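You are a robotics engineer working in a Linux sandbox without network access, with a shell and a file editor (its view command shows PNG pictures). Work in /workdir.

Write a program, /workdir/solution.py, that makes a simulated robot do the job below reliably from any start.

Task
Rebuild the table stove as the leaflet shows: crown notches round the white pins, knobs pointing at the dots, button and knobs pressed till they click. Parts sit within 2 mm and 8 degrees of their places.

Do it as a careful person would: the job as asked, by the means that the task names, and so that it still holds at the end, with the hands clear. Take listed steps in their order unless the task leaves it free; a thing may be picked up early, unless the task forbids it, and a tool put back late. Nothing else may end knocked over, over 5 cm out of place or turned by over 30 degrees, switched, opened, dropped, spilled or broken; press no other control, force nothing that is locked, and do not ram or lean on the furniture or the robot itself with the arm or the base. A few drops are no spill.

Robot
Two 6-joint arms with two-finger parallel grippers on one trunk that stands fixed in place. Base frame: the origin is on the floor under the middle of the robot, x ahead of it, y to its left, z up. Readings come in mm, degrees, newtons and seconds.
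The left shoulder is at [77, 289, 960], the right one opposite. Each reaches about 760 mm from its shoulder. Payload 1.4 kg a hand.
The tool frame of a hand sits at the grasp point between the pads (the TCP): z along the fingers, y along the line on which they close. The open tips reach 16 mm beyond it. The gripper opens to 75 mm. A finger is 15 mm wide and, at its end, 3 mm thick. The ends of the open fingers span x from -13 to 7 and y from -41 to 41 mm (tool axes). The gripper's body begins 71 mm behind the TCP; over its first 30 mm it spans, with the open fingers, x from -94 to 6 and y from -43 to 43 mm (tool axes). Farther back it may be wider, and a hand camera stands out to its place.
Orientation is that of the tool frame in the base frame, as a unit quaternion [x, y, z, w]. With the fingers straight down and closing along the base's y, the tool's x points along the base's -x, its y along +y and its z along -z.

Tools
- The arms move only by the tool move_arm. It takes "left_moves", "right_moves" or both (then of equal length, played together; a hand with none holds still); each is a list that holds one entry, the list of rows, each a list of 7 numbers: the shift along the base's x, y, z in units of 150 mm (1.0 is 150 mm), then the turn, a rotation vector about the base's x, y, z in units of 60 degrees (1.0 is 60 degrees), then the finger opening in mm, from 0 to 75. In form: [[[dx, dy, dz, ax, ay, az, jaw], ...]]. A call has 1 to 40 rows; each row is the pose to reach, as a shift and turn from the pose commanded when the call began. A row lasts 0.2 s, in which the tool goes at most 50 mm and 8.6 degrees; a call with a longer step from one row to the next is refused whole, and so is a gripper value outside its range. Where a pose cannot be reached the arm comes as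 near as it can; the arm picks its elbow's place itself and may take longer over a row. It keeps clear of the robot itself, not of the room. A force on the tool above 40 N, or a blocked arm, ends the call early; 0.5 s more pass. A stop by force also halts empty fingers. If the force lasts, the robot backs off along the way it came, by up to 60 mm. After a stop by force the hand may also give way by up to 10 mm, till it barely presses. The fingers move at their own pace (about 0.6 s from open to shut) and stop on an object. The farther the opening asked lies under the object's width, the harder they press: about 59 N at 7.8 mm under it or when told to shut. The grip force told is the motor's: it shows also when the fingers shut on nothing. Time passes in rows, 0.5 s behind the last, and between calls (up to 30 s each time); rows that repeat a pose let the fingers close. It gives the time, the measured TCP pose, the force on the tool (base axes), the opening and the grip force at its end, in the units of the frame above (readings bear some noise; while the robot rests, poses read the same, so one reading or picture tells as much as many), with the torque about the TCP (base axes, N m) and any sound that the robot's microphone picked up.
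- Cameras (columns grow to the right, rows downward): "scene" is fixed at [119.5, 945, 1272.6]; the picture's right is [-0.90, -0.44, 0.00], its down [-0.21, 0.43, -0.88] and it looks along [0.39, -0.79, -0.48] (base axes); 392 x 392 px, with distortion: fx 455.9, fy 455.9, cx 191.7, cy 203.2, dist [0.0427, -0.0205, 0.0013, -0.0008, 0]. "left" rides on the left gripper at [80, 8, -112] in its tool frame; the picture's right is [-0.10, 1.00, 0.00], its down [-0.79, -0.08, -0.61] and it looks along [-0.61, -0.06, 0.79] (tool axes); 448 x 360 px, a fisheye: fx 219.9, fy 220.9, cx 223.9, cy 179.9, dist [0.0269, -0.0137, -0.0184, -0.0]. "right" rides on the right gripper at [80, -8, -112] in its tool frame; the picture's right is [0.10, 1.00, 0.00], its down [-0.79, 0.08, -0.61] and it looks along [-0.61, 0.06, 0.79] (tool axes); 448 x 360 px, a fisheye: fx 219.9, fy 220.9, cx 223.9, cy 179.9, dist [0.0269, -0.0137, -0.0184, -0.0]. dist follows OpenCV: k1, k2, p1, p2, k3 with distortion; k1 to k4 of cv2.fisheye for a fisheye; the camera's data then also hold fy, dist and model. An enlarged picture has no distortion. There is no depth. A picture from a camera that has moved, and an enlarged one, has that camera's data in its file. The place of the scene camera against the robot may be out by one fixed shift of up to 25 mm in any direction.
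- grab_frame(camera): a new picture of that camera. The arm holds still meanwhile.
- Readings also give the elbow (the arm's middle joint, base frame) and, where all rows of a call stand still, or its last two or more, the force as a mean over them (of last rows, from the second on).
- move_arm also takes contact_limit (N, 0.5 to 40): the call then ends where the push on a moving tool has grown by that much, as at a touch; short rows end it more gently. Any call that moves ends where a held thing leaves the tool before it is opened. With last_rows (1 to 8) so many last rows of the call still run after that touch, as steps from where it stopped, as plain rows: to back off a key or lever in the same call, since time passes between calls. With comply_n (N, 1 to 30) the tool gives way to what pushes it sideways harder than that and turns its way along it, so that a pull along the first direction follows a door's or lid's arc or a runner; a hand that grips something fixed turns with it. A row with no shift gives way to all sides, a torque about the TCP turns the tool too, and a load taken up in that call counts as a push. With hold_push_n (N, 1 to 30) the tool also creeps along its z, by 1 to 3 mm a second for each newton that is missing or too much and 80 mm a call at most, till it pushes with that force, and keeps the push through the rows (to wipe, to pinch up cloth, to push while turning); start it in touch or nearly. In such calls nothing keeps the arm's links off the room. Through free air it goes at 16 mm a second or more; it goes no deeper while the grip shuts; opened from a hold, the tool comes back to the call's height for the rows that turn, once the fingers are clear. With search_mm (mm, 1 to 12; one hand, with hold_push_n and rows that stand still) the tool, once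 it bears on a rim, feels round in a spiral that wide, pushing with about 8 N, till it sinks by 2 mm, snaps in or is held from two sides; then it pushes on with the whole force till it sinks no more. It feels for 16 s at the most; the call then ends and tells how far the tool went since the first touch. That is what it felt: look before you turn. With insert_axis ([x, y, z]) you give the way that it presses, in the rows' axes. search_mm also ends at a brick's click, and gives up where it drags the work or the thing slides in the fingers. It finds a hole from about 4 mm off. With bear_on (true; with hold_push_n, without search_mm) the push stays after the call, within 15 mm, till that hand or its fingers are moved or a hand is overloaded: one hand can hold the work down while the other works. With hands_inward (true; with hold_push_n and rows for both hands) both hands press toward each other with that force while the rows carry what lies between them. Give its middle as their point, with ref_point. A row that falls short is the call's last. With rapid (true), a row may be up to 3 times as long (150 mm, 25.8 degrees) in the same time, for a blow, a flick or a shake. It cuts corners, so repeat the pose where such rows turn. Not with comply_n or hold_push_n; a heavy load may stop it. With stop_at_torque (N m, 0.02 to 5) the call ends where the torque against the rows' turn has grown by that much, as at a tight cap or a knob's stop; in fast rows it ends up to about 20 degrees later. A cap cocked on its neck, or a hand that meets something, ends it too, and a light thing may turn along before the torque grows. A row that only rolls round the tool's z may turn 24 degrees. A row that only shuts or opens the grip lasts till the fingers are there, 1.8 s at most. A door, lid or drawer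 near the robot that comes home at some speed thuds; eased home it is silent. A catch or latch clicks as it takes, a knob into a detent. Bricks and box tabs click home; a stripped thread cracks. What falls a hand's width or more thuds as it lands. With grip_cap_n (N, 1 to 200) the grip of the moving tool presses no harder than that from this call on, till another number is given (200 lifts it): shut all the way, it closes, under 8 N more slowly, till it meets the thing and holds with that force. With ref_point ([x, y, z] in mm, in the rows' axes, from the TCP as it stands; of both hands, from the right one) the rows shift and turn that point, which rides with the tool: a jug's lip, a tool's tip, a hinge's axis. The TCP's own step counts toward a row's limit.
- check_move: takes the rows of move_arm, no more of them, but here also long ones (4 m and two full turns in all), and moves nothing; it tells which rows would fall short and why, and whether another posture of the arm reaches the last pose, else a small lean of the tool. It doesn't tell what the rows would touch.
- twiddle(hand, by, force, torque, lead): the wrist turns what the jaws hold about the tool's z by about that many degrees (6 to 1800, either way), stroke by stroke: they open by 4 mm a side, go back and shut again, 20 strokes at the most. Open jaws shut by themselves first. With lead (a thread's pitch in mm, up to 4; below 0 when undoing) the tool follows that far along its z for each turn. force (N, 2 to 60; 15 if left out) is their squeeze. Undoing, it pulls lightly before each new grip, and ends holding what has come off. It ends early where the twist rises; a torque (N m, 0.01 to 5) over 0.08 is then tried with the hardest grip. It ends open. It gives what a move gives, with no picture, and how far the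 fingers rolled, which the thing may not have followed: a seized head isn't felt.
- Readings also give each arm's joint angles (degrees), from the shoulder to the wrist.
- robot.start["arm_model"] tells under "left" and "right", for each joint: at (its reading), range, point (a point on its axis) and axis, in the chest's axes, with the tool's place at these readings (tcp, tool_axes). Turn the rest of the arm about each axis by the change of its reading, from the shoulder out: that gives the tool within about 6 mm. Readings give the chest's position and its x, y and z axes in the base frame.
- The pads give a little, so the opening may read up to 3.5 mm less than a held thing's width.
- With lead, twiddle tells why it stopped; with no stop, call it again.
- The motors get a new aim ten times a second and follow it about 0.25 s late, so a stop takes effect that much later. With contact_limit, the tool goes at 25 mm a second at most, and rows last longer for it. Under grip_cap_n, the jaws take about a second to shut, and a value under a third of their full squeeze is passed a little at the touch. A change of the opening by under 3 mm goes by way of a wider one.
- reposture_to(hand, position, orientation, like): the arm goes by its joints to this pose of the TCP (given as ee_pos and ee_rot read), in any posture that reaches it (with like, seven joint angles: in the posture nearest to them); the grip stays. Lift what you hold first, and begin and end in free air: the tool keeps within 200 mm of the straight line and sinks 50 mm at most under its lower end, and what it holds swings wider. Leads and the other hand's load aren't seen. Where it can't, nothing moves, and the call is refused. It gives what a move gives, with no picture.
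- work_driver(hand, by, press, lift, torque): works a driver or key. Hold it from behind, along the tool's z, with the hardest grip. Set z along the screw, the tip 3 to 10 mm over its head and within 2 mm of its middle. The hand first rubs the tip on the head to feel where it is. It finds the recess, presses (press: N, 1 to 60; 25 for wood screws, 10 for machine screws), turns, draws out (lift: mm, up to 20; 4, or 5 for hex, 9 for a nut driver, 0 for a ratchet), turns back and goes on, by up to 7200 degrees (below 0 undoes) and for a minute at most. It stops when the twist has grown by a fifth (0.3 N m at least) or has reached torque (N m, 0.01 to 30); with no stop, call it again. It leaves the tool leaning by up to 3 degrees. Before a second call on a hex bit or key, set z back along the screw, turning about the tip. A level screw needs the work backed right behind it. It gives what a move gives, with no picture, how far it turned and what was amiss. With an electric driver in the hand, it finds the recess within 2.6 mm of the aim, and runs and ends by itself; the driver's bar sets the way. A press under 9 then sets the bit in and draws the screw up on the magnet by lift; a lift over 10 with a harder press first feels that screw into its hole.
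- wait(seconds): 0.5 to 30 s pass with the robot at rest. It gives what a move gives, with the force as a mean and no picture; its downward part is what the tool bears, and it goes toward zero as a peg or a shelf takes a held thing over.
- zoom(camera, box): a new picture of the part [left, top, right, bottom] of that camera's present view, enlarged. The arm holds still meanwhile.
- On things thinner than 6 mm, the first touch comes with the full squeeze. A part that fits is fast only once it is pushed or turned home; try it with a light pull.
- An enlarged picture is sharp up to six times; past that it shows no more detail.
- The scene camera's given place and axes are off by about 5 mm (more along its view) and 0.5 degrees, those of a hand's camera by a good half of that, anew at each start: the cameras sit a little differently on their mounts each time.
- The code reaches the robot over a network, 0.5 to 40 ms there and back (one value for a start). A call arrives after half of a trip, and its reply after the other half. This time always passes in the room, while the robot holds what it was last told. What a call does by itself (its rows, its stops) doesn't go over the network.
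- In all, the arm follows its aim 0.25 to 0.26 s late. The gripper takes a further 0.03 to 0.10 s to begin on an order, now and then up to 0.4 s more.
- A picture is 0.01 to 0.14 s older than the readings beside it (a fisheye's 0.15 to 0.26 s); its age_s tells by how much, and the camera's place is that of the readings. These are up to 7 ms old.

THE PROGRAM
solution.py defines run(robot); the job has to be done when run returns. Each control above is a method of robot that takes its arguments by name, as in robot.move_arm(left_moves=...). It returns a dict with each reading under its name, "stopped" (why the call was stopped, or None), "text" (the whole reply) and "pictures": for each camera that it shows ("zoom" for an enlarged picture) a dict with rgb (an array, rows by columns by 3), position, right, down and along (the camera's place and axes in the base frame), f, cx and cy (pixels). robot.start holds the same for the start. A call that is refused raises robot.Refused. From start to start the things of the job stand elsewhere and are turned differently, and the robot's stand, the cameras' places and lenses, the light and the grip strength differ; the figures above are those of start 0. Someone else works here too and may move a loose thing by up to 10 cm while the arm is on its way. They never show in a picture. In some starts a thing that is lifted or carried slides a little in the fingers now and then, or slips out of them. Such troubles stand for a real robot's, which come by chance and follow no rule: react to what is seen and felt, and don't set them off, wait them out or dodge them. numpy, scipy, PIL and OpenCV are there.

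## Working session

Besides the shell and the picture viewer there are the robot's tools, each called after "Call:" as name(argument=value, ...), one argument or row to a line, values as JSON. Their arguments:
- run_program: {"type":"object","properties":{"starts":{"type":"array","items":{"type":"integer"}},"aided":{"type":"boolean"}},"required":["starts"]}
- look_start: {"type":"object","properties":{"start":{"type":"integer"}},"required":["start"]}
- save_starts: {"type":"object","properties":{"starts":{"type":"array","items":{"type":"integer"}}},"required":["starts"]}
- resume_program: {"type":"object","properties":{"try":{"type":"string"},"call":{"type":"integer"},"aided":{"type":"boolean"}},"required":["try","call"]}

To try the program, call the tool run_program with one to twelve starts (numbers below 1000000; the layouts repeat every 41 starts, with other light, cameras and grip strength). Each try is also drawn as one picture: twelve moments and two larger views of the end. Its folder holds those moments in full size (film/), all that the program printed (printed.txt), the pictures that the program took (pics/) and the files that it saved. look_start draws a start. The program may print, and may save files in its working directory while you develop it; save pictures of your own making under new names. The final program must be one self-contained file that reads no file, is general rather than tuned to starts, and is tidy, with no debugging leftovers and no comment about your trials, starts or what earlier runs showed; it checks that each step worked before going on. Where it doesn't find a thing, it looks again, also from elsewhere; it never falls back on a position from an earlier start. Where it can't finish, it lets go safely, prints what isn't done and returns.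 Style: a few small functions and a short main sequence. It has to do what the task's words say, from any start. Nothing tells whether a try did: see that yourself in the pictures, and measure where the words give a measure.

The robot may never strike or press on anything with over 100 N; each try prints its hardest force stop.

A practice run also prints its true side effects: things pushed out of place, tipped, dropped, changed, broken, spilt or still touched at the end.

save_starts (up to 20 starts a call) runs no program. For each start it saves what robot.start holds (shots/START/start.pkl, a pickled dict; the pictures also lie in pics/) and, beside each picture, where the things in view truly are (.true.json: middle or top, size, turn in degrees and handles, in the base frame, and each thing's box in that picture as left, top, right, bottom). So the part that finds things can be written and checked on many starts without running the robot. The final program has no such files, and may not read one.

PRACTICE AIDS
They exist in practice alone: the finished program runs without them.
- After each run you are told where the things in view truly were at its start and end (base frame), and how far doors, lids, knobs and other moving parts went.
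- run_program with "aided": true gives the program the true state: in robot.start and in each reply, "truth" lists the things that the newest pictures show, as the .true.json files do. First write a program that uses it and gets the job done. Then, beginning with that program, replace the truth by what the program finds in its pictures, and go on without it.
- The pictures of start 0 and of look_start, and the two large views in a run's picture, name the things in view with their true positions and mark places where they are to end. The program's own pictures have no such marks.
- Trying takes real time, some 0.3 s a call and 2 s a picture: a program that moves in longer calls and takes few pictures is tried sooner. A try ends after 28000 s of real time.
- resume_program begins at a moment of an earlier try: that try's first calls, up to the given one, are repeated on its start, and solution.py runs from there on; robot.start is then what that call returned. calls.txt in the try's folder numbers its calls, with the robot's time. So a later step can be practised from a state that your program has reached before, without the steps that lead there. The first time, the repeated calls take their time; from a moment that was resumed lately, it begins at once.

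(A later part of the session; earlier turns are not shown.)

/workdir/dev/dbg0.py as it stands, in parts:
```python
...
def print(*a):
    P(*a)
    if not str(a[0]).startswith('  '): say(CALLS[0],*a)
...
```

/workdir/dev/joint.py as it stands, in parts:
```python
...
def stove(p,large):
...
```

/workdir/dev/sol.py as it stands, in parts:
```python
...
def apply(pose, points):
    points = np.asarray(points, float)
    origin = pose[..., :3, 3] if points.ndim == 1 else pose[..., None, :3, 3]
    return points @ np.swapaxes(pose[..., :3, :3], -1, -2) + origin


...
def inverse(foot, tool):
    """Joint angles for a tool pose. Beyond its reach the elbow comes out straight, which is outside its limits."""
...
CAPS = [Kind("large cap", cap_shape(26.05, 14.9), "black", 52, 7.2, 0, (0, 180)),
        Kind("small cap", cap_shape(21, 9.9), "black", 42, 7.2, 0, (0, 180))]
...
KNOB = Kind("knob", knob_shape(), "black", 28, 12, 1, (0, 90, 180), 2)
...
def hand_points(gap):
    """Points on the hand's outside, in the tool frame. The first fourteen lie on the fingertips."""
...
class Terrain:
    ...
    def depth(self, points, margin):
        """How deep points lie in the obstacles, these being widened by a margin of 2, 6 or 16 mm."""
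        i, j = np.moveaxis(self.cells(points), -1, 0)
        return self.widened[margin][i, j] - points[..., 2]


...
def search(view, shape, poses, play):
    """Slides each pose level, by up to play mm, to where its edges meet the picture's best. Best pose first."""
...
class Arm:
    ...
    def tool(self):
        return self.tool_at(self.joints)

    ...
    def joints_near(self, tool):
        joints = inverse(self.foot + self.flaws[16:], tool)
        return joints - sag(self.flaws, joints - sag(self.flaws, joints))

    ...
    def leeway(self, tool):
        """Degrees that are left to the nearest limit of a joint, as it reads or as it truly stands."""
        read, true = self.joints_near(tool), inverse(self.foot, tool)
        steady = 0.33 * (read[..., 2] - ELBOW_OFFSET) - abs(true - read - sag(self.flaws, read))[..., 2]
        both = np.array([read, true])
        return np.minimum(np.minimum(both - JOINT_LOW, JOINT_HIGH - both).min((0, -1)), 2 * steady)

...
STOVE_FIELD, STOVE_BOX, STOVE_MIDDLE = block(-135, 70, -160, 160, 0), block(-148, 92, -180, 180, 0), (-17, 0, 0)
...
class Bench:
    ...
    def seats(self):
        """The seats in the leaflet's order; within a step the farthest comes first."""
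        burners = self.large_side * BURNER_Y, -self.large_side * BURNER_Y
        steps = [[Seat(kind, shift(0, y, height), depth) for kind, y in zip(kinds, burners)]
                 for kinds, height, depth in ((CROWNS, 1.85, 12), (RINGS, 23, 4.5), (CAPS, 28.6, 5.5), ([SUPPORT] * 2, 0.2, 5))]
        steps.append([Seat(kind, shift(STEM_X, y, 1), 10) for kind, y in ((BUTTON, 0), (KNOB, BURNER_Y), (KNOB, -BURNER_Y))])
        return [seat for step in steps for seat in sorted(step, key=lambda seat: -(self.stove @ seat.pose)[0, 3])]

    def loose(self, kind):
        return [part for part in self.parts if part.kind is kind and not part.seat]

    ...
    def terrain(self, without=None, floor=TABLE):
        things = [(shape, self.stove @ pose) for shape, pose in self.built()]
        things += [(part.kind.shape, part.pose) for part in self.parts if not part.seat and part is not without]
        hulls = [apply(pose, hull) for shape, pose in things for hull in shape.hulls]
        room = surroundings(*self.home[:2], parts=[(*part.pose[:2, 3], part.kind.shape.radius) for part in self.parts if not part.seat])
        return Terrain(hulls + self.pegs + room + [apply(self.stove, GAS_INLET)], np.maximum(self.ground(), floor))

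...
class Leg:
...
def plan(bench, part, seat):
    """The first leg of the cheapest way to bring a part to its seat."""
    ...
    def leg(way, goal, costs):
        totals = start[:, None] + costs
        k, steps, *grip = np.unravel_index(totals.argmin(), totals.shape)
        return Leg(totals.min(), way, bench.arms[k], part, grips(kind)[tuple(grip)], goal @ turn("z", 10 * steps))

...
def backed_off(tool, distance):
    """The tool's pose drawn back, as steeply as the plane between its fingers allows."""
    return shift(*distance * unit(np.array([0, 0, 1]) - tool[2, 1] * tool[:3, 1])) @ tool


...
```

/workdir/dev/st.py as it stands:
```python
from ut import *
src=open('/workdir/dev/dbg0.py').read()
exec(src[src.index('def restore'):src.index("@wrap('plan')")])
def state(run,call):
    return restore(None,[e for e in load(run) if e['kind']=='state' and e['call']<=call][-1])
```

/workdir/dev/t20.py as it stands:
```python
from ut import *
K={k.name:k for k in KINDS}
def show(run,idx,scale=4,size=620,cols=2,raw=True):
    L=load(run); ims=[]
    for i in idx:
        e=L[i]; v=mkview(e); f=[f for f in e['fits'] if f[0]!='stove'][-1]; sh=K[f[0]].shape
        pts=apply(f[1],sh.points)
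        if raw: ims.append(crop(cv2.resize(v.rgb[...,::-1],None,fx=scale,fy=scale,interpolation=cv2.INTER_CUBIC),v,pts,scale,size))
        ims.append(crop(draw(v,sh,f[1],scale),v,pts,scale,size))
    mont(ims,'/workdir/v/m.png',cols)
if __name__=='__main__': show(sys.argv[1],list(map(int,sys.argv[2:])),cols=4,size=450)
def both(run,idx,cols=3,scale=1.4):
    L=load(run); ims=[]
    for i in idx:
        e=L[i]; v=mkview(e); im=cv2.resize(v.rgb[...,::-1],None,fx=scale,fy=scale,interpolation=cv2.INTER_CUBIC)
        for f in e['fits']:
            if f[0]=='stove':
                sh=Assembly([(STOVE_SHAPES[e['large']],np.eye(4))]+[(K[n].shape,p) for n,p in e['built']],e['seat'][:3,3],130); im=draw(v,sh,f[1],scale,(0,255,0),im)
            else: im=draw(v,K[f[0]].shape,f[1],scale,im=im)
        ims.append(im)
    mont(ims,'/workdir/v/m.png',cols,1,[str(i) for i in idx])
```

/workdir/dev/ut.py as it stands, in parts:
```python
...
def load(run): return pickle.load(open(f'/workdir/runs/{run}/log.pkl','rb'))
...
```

View /workdir/v/m.png

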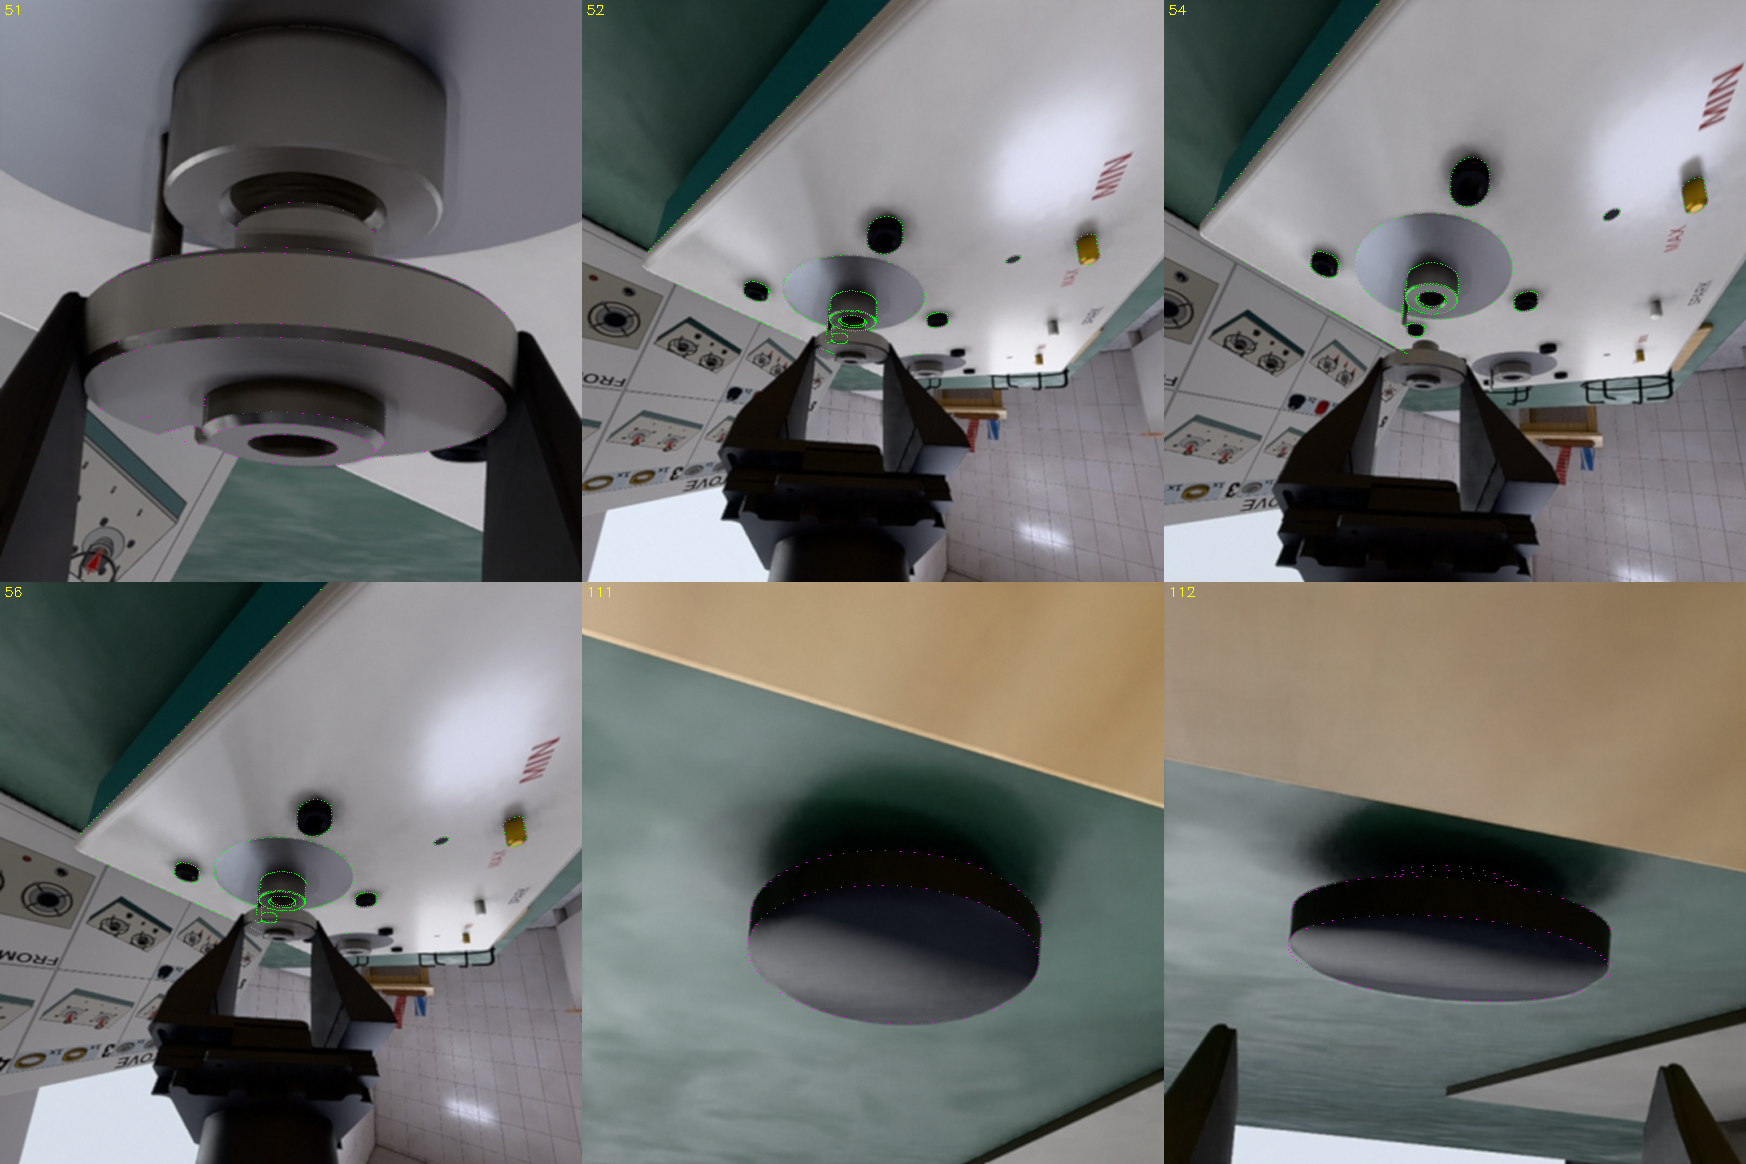

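```bash
cd /workdir/dev; python - <<'EOF'
from st import *
TR=pickle.load(open('truths.pkl','rb'))
far=[];near=[]
for s,T in TR.items():
    for t in T:
        if any(w in t['name'] for w in('board','table','leaflet')): continue
        x,y,z=t['centre']; d=np.hypot(x-60,abs(y)-300)
        if d>640: far.append((round(d),s,t['name'].split()[0][:2]+t['name'].split()[-1][:3]))
        if x<262 and 'support' not in t['name']: near.append((round(x),s))
print(sorted(far,reverse=True)); print(len(near),sorted(near)[:8])
b=state('018_start0',482); print([a.flaws[16:].round() for a in b.arms],b.arms[1].flaws[:10].round(1))
seat=[s for s in b.seats() if s.kind is CAPS[1]][0]; leg=plan(b,b.loose(CAPS[1])[0],seat); print(leg.cost,apply(leg.grip,[3,0,12]),b.arms[1].leeway(leg.part.pose@leg.grip),b.arms[1].joints_near(leg.part.pose@leg.grip),inverse(b.arms[1].foot,leg.part.pose@leg.grip))
import re
for f in sorted(glob.glob('../runs/01[78]*/all.txt')):
    for l in open(f):
        m=re.search(r'(v\d+) measure_held (\S+) \[(.*)\]',l)
        if m:
            t=np.array(m[3].split(),float)
            if abs(t[:3]).max()>2.5 or abs(t[3:]).max()>3.2: print(f[8:19],m[1],m[2],t)
EOF
python -c "
from t20 import *
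show('018_start18',[144,145,146,148],size=400,cols=4)"; cp ../v/m.png ../v/a.png; python -c "
from t20 import *
both('018_start27',[162,163,179,180,194,196],3,1.1)"
```

```text
[(699, 0, 'smcap'), (697, 19, 'smcap'), (691, 14, 'smcro'), (686, 18, 'smcap'), (684, 30, 'smcap'), (674, 7, 'smrin'), (671, 24, 'smcro'), (670, 6, 'stsup'), (669, 20, 'smcro'), (668, 13, 'smcro'), (667, 24, 'larin'), (665, 25, 'stsup'), (664, 26, 'smcro'), (660, 2, 'larin'), (659, 30, 'stsup'), (651, 28, 'stsup'), (651, 19, 'stsup'), (649, 13, 'stsup'), (644, 7, 'larin'), (641, 21, 'smrin')]
20 [(184, 15), (188, 8), (205, 5), (212, 5), (212, 15), (224, 3), (232, 8), (235, 22)]
[array([ 2., -1.,  1.]), array([0., 1., 1.])] [-0.2 -0.5 -0.2 -0.8  0.2 -2.2  0.   0.2  0.1  1. ]
19.63155746459961 [-10.57  -2.83   7.2 ] 6.917034649574056 [ 9.63 81.01 35.92 12.93  3.84 -1.66] [ 9.58 80.95 36.44 12.51  3.95 -3.73]
017_start1/ v71 0.77 [-0.2 -0.1 -2.6  0.4  0.7 -0.4]
017_start1/ v73 0.79 [-0.1  0.1  2.6 -0.3  0.6 -0.4]
017_start19 v160 0.48 [ 4.7 -3.1 -0.   1.2  0.6 -0.8]
017_start19 v212 0.80 [-5.9 -3.3 -0.  -1.6  2.1 -1.3]
017_start19 v216 0.63 [-3.4 -1.8  0.   2.8  1.2 -2.1]
017_start19 v218 0.66 [-3.6  1.1 -0.   0.7 -1.2 -0.4]
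017_start19 v226 0.81 [ 5.8  6.6  0.   0.5 -0.3  0.1]
017_start26 v144 0.95 [ 6.2 -5.5 -0.   2.   3.1 -2. ]
017_start26 v146 0.88 [-1.3  8.2  0.  -0.4 -1.1 -0.4]
017_start27 v95 0.97 [ 0.1  0.5 -0.  -2.6 -4.2 -1.2]
017_start27 v144 0.78 [-9.9 -0.6 -0.  -1.4 -3.1 -0.3]
017_start27 v146 0.72 [11.9  1.8 -0.  -2.2  2.6 -0.6]
017_start27 v148 0.81 [-7.2  0.4 -0.  -2.1 -2.   1.5]
017_start4/ v123 0.82 [ 0.   0.5 -0.   2.5  3.9  0.4]
017_start4/ v194 0.52 [ 3.9  0.9  0.   1.2 -2.  -2.3]
017_start4/ v196 0.71 [-4.8 -1.6 -0.   2.6 -1.6  2.6]
017_start4/ v204 0.77 [ 0.3 -0.4  0.5  0.9  3.7  0.4]
017_start9/ v114 0.22 [-0.4 -0.7  8.1  6.  -4.1  2.5]
017_start9/ v115 0.20 [-0.6 -0.7 10.8  5.6 -4.8  2.6]
018_start0/ v49 0.76 [ -0.    0.  -17.4  -0.   -0.   -0. ]
018_start0/ v57 0.86 [ 0.1 -0.1 16.8  0.2  0.2 -0.1]
018_start1/ v113 0.57 [-0.1  0.3 -0.  -3.3 -2.3 -0.5]
018_start18 v110 0.44 [-0.1 -0.1  0.  -4.  -2.2  1.2]
018_start18 v146 0.72 [ 0.3 -0.1 -4.1 -0.6 -0.9 -0.5]
018_start27 v151 0.61 [-10.   -0.5   0.    2.   -2.1   1.1]
018_start27 v200 0.69 [-1.2 -2.3 -3.7  2.3  0.1  1.1]
018_start3/ v157 0.51 [ 2.4  2.3 -0.1 -3.7  2.2 -3.9]
018_start9/ v127 0.54 [-2.8  2.6 -0.1 -3.1 -4.2 -4. ]
```

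View /workdir/v/a.png

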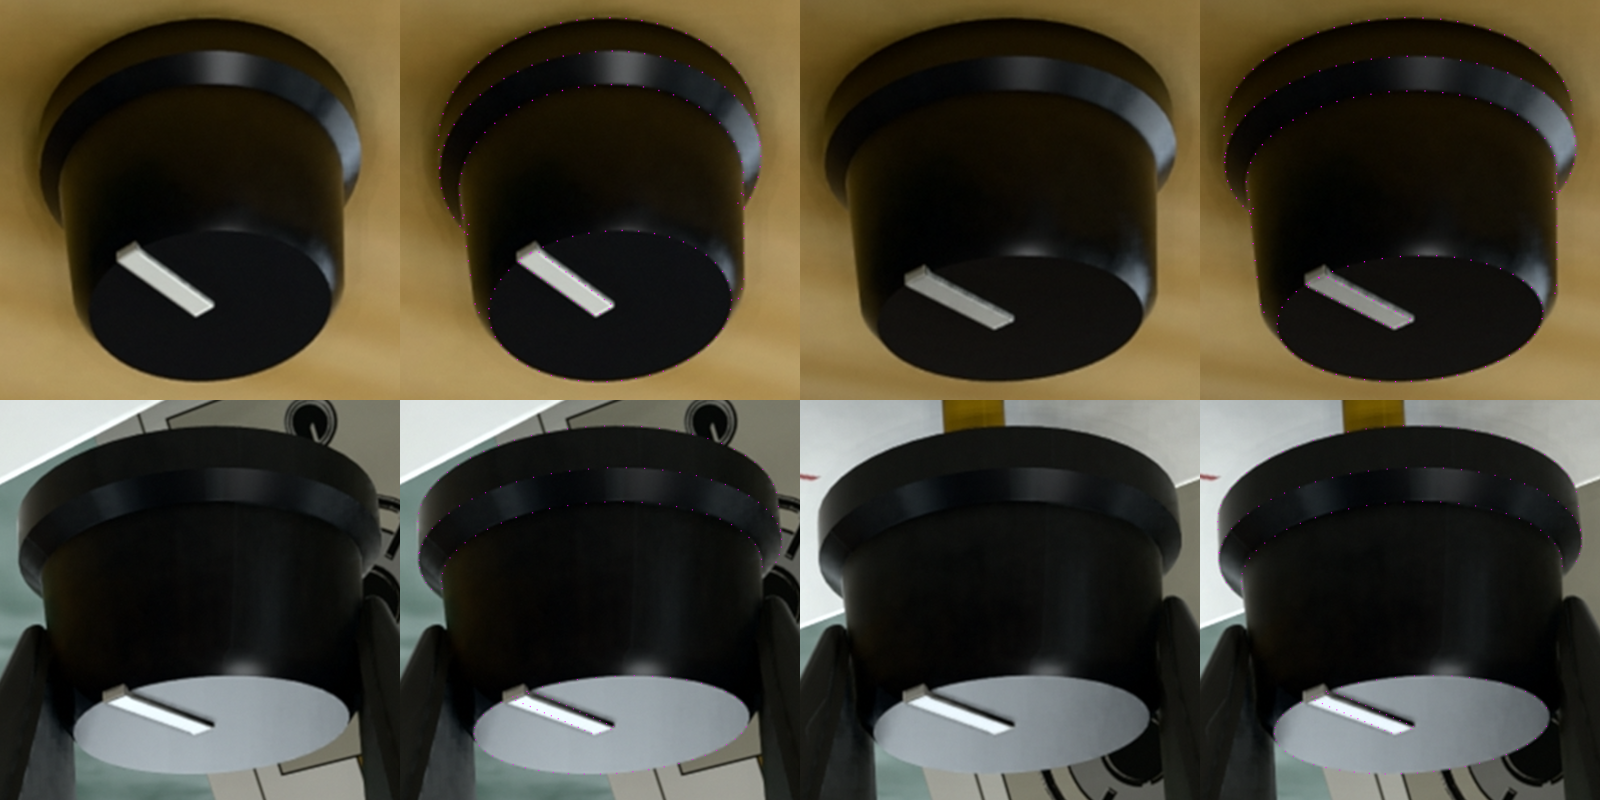

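View /workdir/v/m.png

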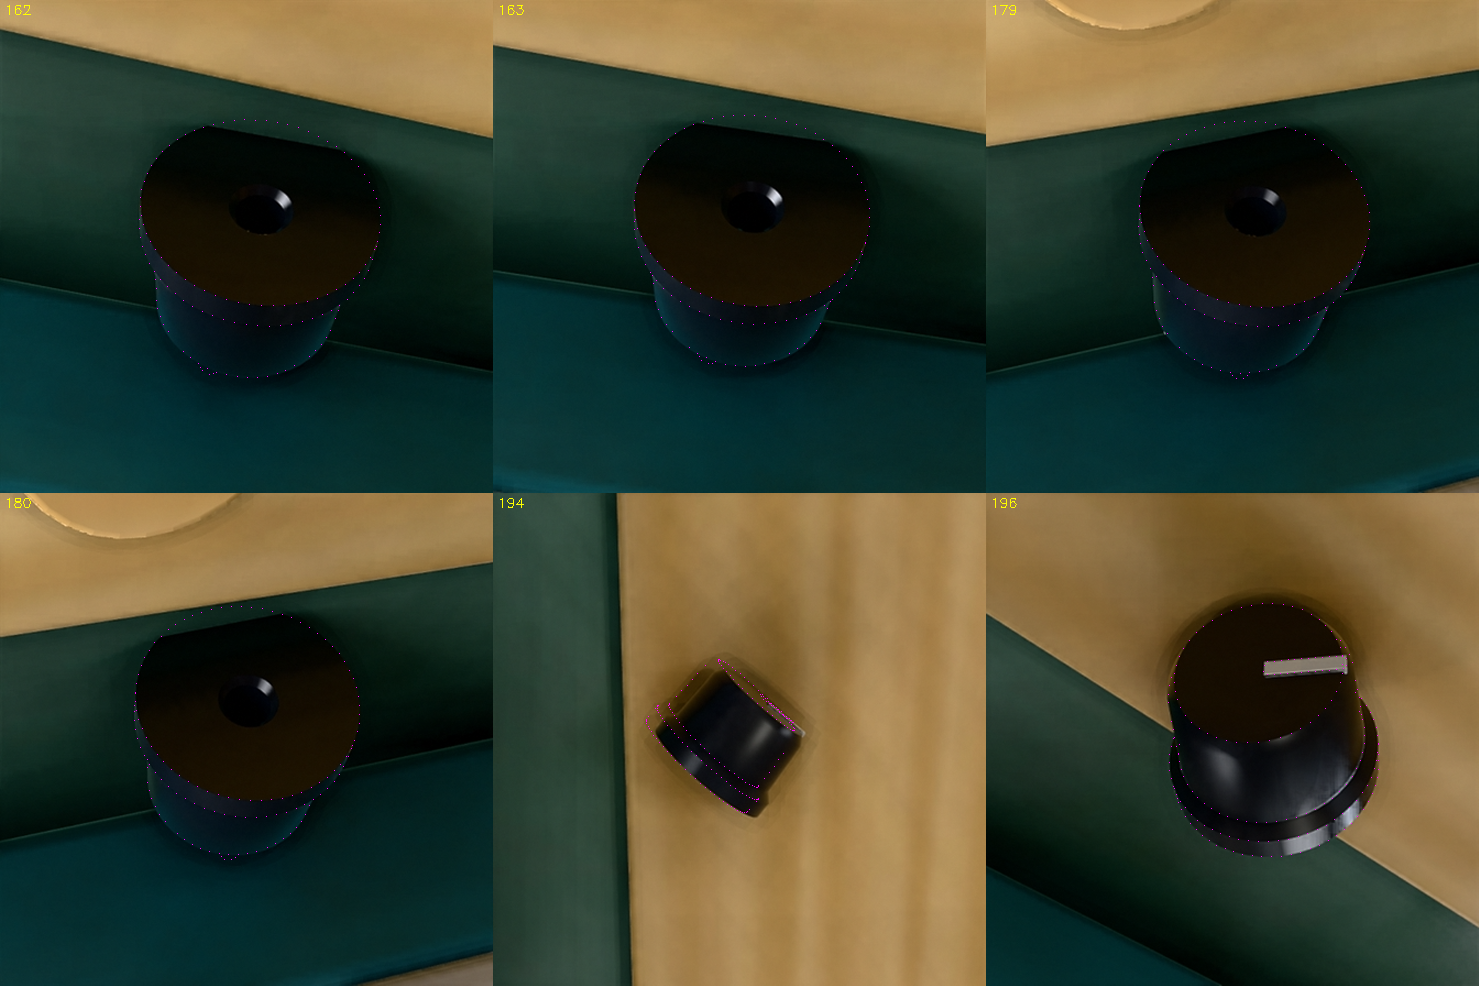

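```bash
cd /workdir/dev; python - <<'EOF'
from st import *
L=load('018_start27')
for call,v in ((479,163),(520,180)):
    b=state('018_start27',call); part=b.loose(KNOB)[0]; T=b.terrain(without=part); tool=L[v]['tool']; H=hand_points(38)
    print('tool',tool[:3,3].round(),'x',tool[:3,0].round(2),'y',tool[:3,1].round(2),'z',tool[:3,2].round(2),'part',part.pose[:3,3].round(),part.pose[:3,2].round(2))
    d=T.depth(apply(tool,H),2); 
    for k in np.argsort(-d)[:4]: print('  ',H[k],apply(tool,H[k]).round(),d[k].round(1))
    leg=plan(b,part,[s for s in b.seats() if s.kind is KNOB][0]); t=part.pose@leg.grip; print('target',t[:3,3].round(),leg.arm.side)
    for h in (0,10,24,40,55): 
        d=T.depth(apply(backed_off(t,h),H),2); print('  back',h,H[d.argmax()],d.max().round(1))
    print(b.stove[:3,3],apply(b.stove,STOVE_BOX).round())
EOF
sed -n '480,486p' ../runs/018_start27/calls.txt | cut -c1-150; ls ../runs/018_start27 ../runs/018_start27/film
```

```text
tool [381. -10. 811.] x [ 0.07 -0.82 -0.57] y [-1.   -0.04 -0.06] z [ 0.03  0.57 -0.82] part [391. -20. 750.] [-0.05  1.    0.05]
   [ 7.  20.5 16. ] [362.  -8. 792.] -52.5
   [ 3.  20.5 16. ] [361.  -5. 795.] -54.8
   [  7.  -20.5  16. ] [402.  -6. 795.] -55.0
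   [-1.  20.5 16. ] [361.  -1. 797.] -57.1
target [389. -12. 762.] right
  back 0 [ 7.  20.5 16. ] -3.2
  back 10 [ 7.  20.5 16. ] -13.2
  back 24 [ 7.  20.5 16. ] -27.1
  back 40 [ 7.  20.5 16. ] -43.0
  back 55 [ 7.  20.5 16. ] -57.9
[445.17 184.83 802.11] [[304.  -0. 802.]
 [544.   8. 802.]
 [531. 368. 802.]
 [291. 359. 802.]]
tool [415.  -7. 814.] x [-0.17 -0.77 -0.62] y [-0.94 -0.06  0.34] z [-0.3   0.64 -0.71] part [390. -19. 750.] [-0.05  1.    0.03]
   [  3.  -20.5  16. ] [429.   2. 794.] 8.1
   [ -1.  -20.5  16. ] [429.   5. 797.] 5.6
   [ -4. -21.   9.] [432.   3. 803.] -1.1
   [ 3.  20.5 16. ] [390.  -0. 808.] -6.0
target [390. -10. 762.] right
  back 0 [  7.  -20.5  16. ] -4.5
  back 10 [  7.  -20.5  16. ] -14.5
  back 24 [  7.  -20.5  16. ] -28.5
  back 40 [  7.  -20.5  16. ] -44.5
  back 55 [  7.  -20.5  16. ] -59.4
[445.17 184.83 802.11] [[304.  -0. 802.]
 [544.   8. 802.]
 [531. 368. 802.]
 [291. 359. 802.]]
480 827.4 s move_arm
481 827.5 s zoom
482 830.6 s move_arm
483 830.6 s zoom
484 833.1 s move_arm
485 834.3 s move_arm
486 835.7 s move_arm
../runs/018_start27:
all.txt
calls.txt
film
film.png
log.pkl
pics
printed.txt
solution.py

../runs/018_start27/film:
00_0s.png
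01_47s.png
02_86s.png
03_131s.png
04_167s.png
05_278s.png
06_344s.png
07_477s.png
08_591s.png
09_814s.png
10_959s.png
11_1089s.png
```

```bash
cd /workdir; for a in "1 205 290" "1 479 503" "18 554 592" "9 310 345" "9 464 499" "3 212 236" "3 319 342"; do set -- $a; echo "== $1"; awk -v a=$2 -v b=$3 '$1>=a && $1<=b' runs/018_start$1/all.txt | grep -v LEG | cut -c12-120; done
```

```text
== 1
 lower short 0.7 [0.8 0.5] F [-3.2 -1.5  5.7]
 gap 30.9 off [-0.7 -0.   0.1 -1.5 -1.6 -0.9]
 v71 measure_held 0.82 [ 0.2  0.6  0.   3.1 -0.9 -0.9]
 v72 stove 0.86 [ 0.4 -0.1  0.1 -0.9 -0.1  0.1]
 v73 measure_held 0.82 [ 0.   0.   0.  -0.   0.  -0.1]
 v74 stove 0.86 [ 0.4 -0.1  0.3 -2.2  0.9 -0.2]
 insert True calls 62 [-0.2 -3.   1.1] F [-1.1 -0.9  2.9]
 press True calls 1 [ 0.5 -3.6  1.5] F [-2.4 -1.7 -0.2]
 v75 misplacement 0.81 [-0.5  0.5  0.   1.1  2.3 -1.7]
 v76 stove 0.81 [ 0.4 -0.2  0.2 -1.2  0.3  0.2]
 seated? small flame ring [0.1  0.   0.15 0.08 0.37]
 v78 measure_loose 0.78 [ 0.2  0.3 -0.  -0.2  0.8  1.4]
== 1
 gap 28.5 off [-0.1  0.1  0.2  0.8  0.2  1.3]
 v131 measure_held 0.74 [ 0.1 -0.2 -0.2 -1.3  0.5 -0.4]
 v132 stove 0.63 [-0.1  0.2  0.1 -1.8  0.3 -0.4]
 v133 measure_held 0.75 [ 0.   0.1  0.  -0.   0.  -0. ]
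 v134 stove 0.71 [-0.1  0.5 -0.2 -3.4 -0.3  0.6]
 insert True calls 6 [1.3 1.1 3.2] F [ 0.  -0.3  0.4]
 move l {} [4.07 0.46] z 825.4 F [0.8 1.1 8.3] heard: snap
 press True calls 2 [ 0.3  0.3 -0.1] F [ 0.5 -0.3  0.4]
 v135 misplacement 0.82 [-0.3 -0.4  0.1  1.3  0.7  0.3]
 v136 stove 0.66 [-0.2  0.3  0.  -1.9  0.3  0.5]
 seated? knob [0.04 0.09 0.18 0.07 0.36]
== 18
 gap 28.6 off [ 0.2 -0.1  0.2  0.1  0.3 -0.6]
 v170 measure_held 0.79 [ 0.1 -0.1  0.6 -0.4 -1.  -0.5]
 v171 stove 0.56 [-0.2  0.2  0.2  0.5  0.3 -1. ]
 v172 measure_held 0.84 [-0.   0.   0.1  0.1 -0.   0.1]
 v173 stove 0.52 [-0.1  0.3 -0.  -0.   1.6 -0.6]
 insert True calls 20 [-1.8 -0.2  5.7] F [0.2 0.8 0.4]
 move l {} [3.37 0.47] z 826.2 F [-0.5  1.8  2.6] heard: snap
 press True calls 2 [-1.4  0.2 -0.1] F [-2.2  0.6 -0.8]
 v174 misplacement 0.75 [ 0.4 -0.4  0.5 -0.5 -0.5  0.8]
 v175 stove 0.56 [-0.2  0.2  0.2  0.2  0.7 -0.1]
 seated? knob [0.04 0.03 0.09 0.11 0.39]
he stove is rebuilt.
ND calls 592 pics 152 real 1624 cpu 170
== 9
 lower short -0.6 [-0.1 -0.5] F [-0.8  0.3  0.1]
 gap 40.6 off [ 0.1 -0.2  0.3  0.4  0.3  0.7]
 v105 measure_held 0.59 [ 0.5 -0.   0.  -1.6 -1.7  1.6]
 v106 stove 0.71 [-0.1  0.3 -0.2 -0.1 -1.  -1.3]
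 v107 measure_held 0.58 [ 0.  -0.   0.   0.1  0.2 -0.1]
 v108 stove 0.72 [-0.1  0.3 -0.2  0.  -0.7 -1.2]
 insert True calls 15 [-0.5  1.   0.8] F [-1.3 -0.2  4.8]
 press True calls 1 [-0.8  1.5  1.3] F [-0.6 -0.4  3.3]
 v109 misplacement 0.77 [ 0.1 -0.   0.  -0.2  1.1 -1.3]
 v110 stove 0.75 [-0.2  0.2  0.1 -1.8  1.6 -0.8]
 seated? small cap [0.07 0.   0.18 0.25 0.39]
 v112 measure_loose 0.89 [-0.2  0.3 -0.   0.  -1.7  2.3]
== 9
 gap 28.5 off [ 0.1 -0.  -0.   0.1 -0.2 -0.1]
 v145 measure_held 0.79 [ 0.5 -0.4  0.3 -0.6  0.7 -0.4]
 v146 stove 0.63 [-0.2  0.8  0.3  0.2 -1.   0.6]
 v147 measure_held 0.75 [ 0.   0.  -0.   0.1 -0.   0.3]
 v148 stove 0.64 [-0.1  0.6  0.3  0.4 -0.9  0.8]
 insert True calls 16 [-1.3  0.7  6.3] F [-1.3  1.6  5.3]
 move r {} [4.6  0.26] z 824.8 F [-0.4  2.1  7.1] heard: snap
 press True calls 2 [-1.9  1.4 -1.2] F [-0.6  0.   2. ]
 v149 misplacement 0.81 [ 0.4 -0.1  0.4  0.7 -1.5  1. ]
 v150 stove 0.65 [-0.1  0.8  0.4 -0.4 -1.1  0.9]
 seated? knob [0.09 0.03 0.1  0.07 0.37]
== 3
 gap 31.6 off [-0.  -0.2 -0.   0.7 -0.7  0.5]
 v74 measure_held 0.86 [-0.3  0.1  0.  -1.3 -2.5  0.6]
 v75 stove 0.80 [ 0.2  0.3  0.2  0.1 -0.5  0.1]
 v76 measure_held 0.86 [-0.1  0.   0.  -0.  -0.   0. ]
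 v77 stove 0.80 [ 0.2  0.2  0.4 -0.4  1.2  0.7]
 insert True calls 6 [ 2.7 -2.3 -0.6] F [1.3 1.1 3.2]
 press True calls 1 [ 2.7 -2.  -0.2] F [-0.7 -0.6  0.6]
 v78 misplacement 0.75 [ 0.7  0.3 -0.  -0.6  2.7 -0.1]
 v79 stove 0.80 [ 0.1  0.3  0.2 -0.3 -0.3  0.7]
 seated? small flame ring [0.01 0.   0.31 0.02 0.4 ]
 v81 measure_loose 0.77 [ 0.   0.3  0.   1.  -2.   0.2]
== 3
 gap 40.3 off [-0.   0.   0.1  0.6  0.5 -0.7]
 v102 measure_held 0.84 [-0.1  0.2 -0.  -1.8 -0.3  0.6]
 v103 stove 0.69 [-0.5  0.3 -0.3 -0.8 -1.4  1. ]
 v104 measure_held 0.80 [ 0.1 -0.1 -0.   0.   0.2  0.2]
 v105 stove 0.78 [-0.4  0.3 -0.1 -0.  -1.1  1.4]
 insert True calls 6 [ 1.6  1.1 -1.1] F [ 1.8 -1.   4.7]
 press True calls 1 [ 1.9  1.3 -0.8] F [-1.9  0.5  1.1]
 v106 misplacement 0.86 [-0.1 -0.2 -0.  -0.3 -0.9 -0.1]
 v107 stove 0.83 [-0.   0.3  0.   0.5 -0.   1.5]
 seated? small cap [0.06 0.   0.38 0.29 0.35]
```

```bash
cd /workdir/dev; python -c "
from t20 import *
both('018_start3',[184,186,187,188,189,199],3,1.3)"
```

```text
(no output)
```

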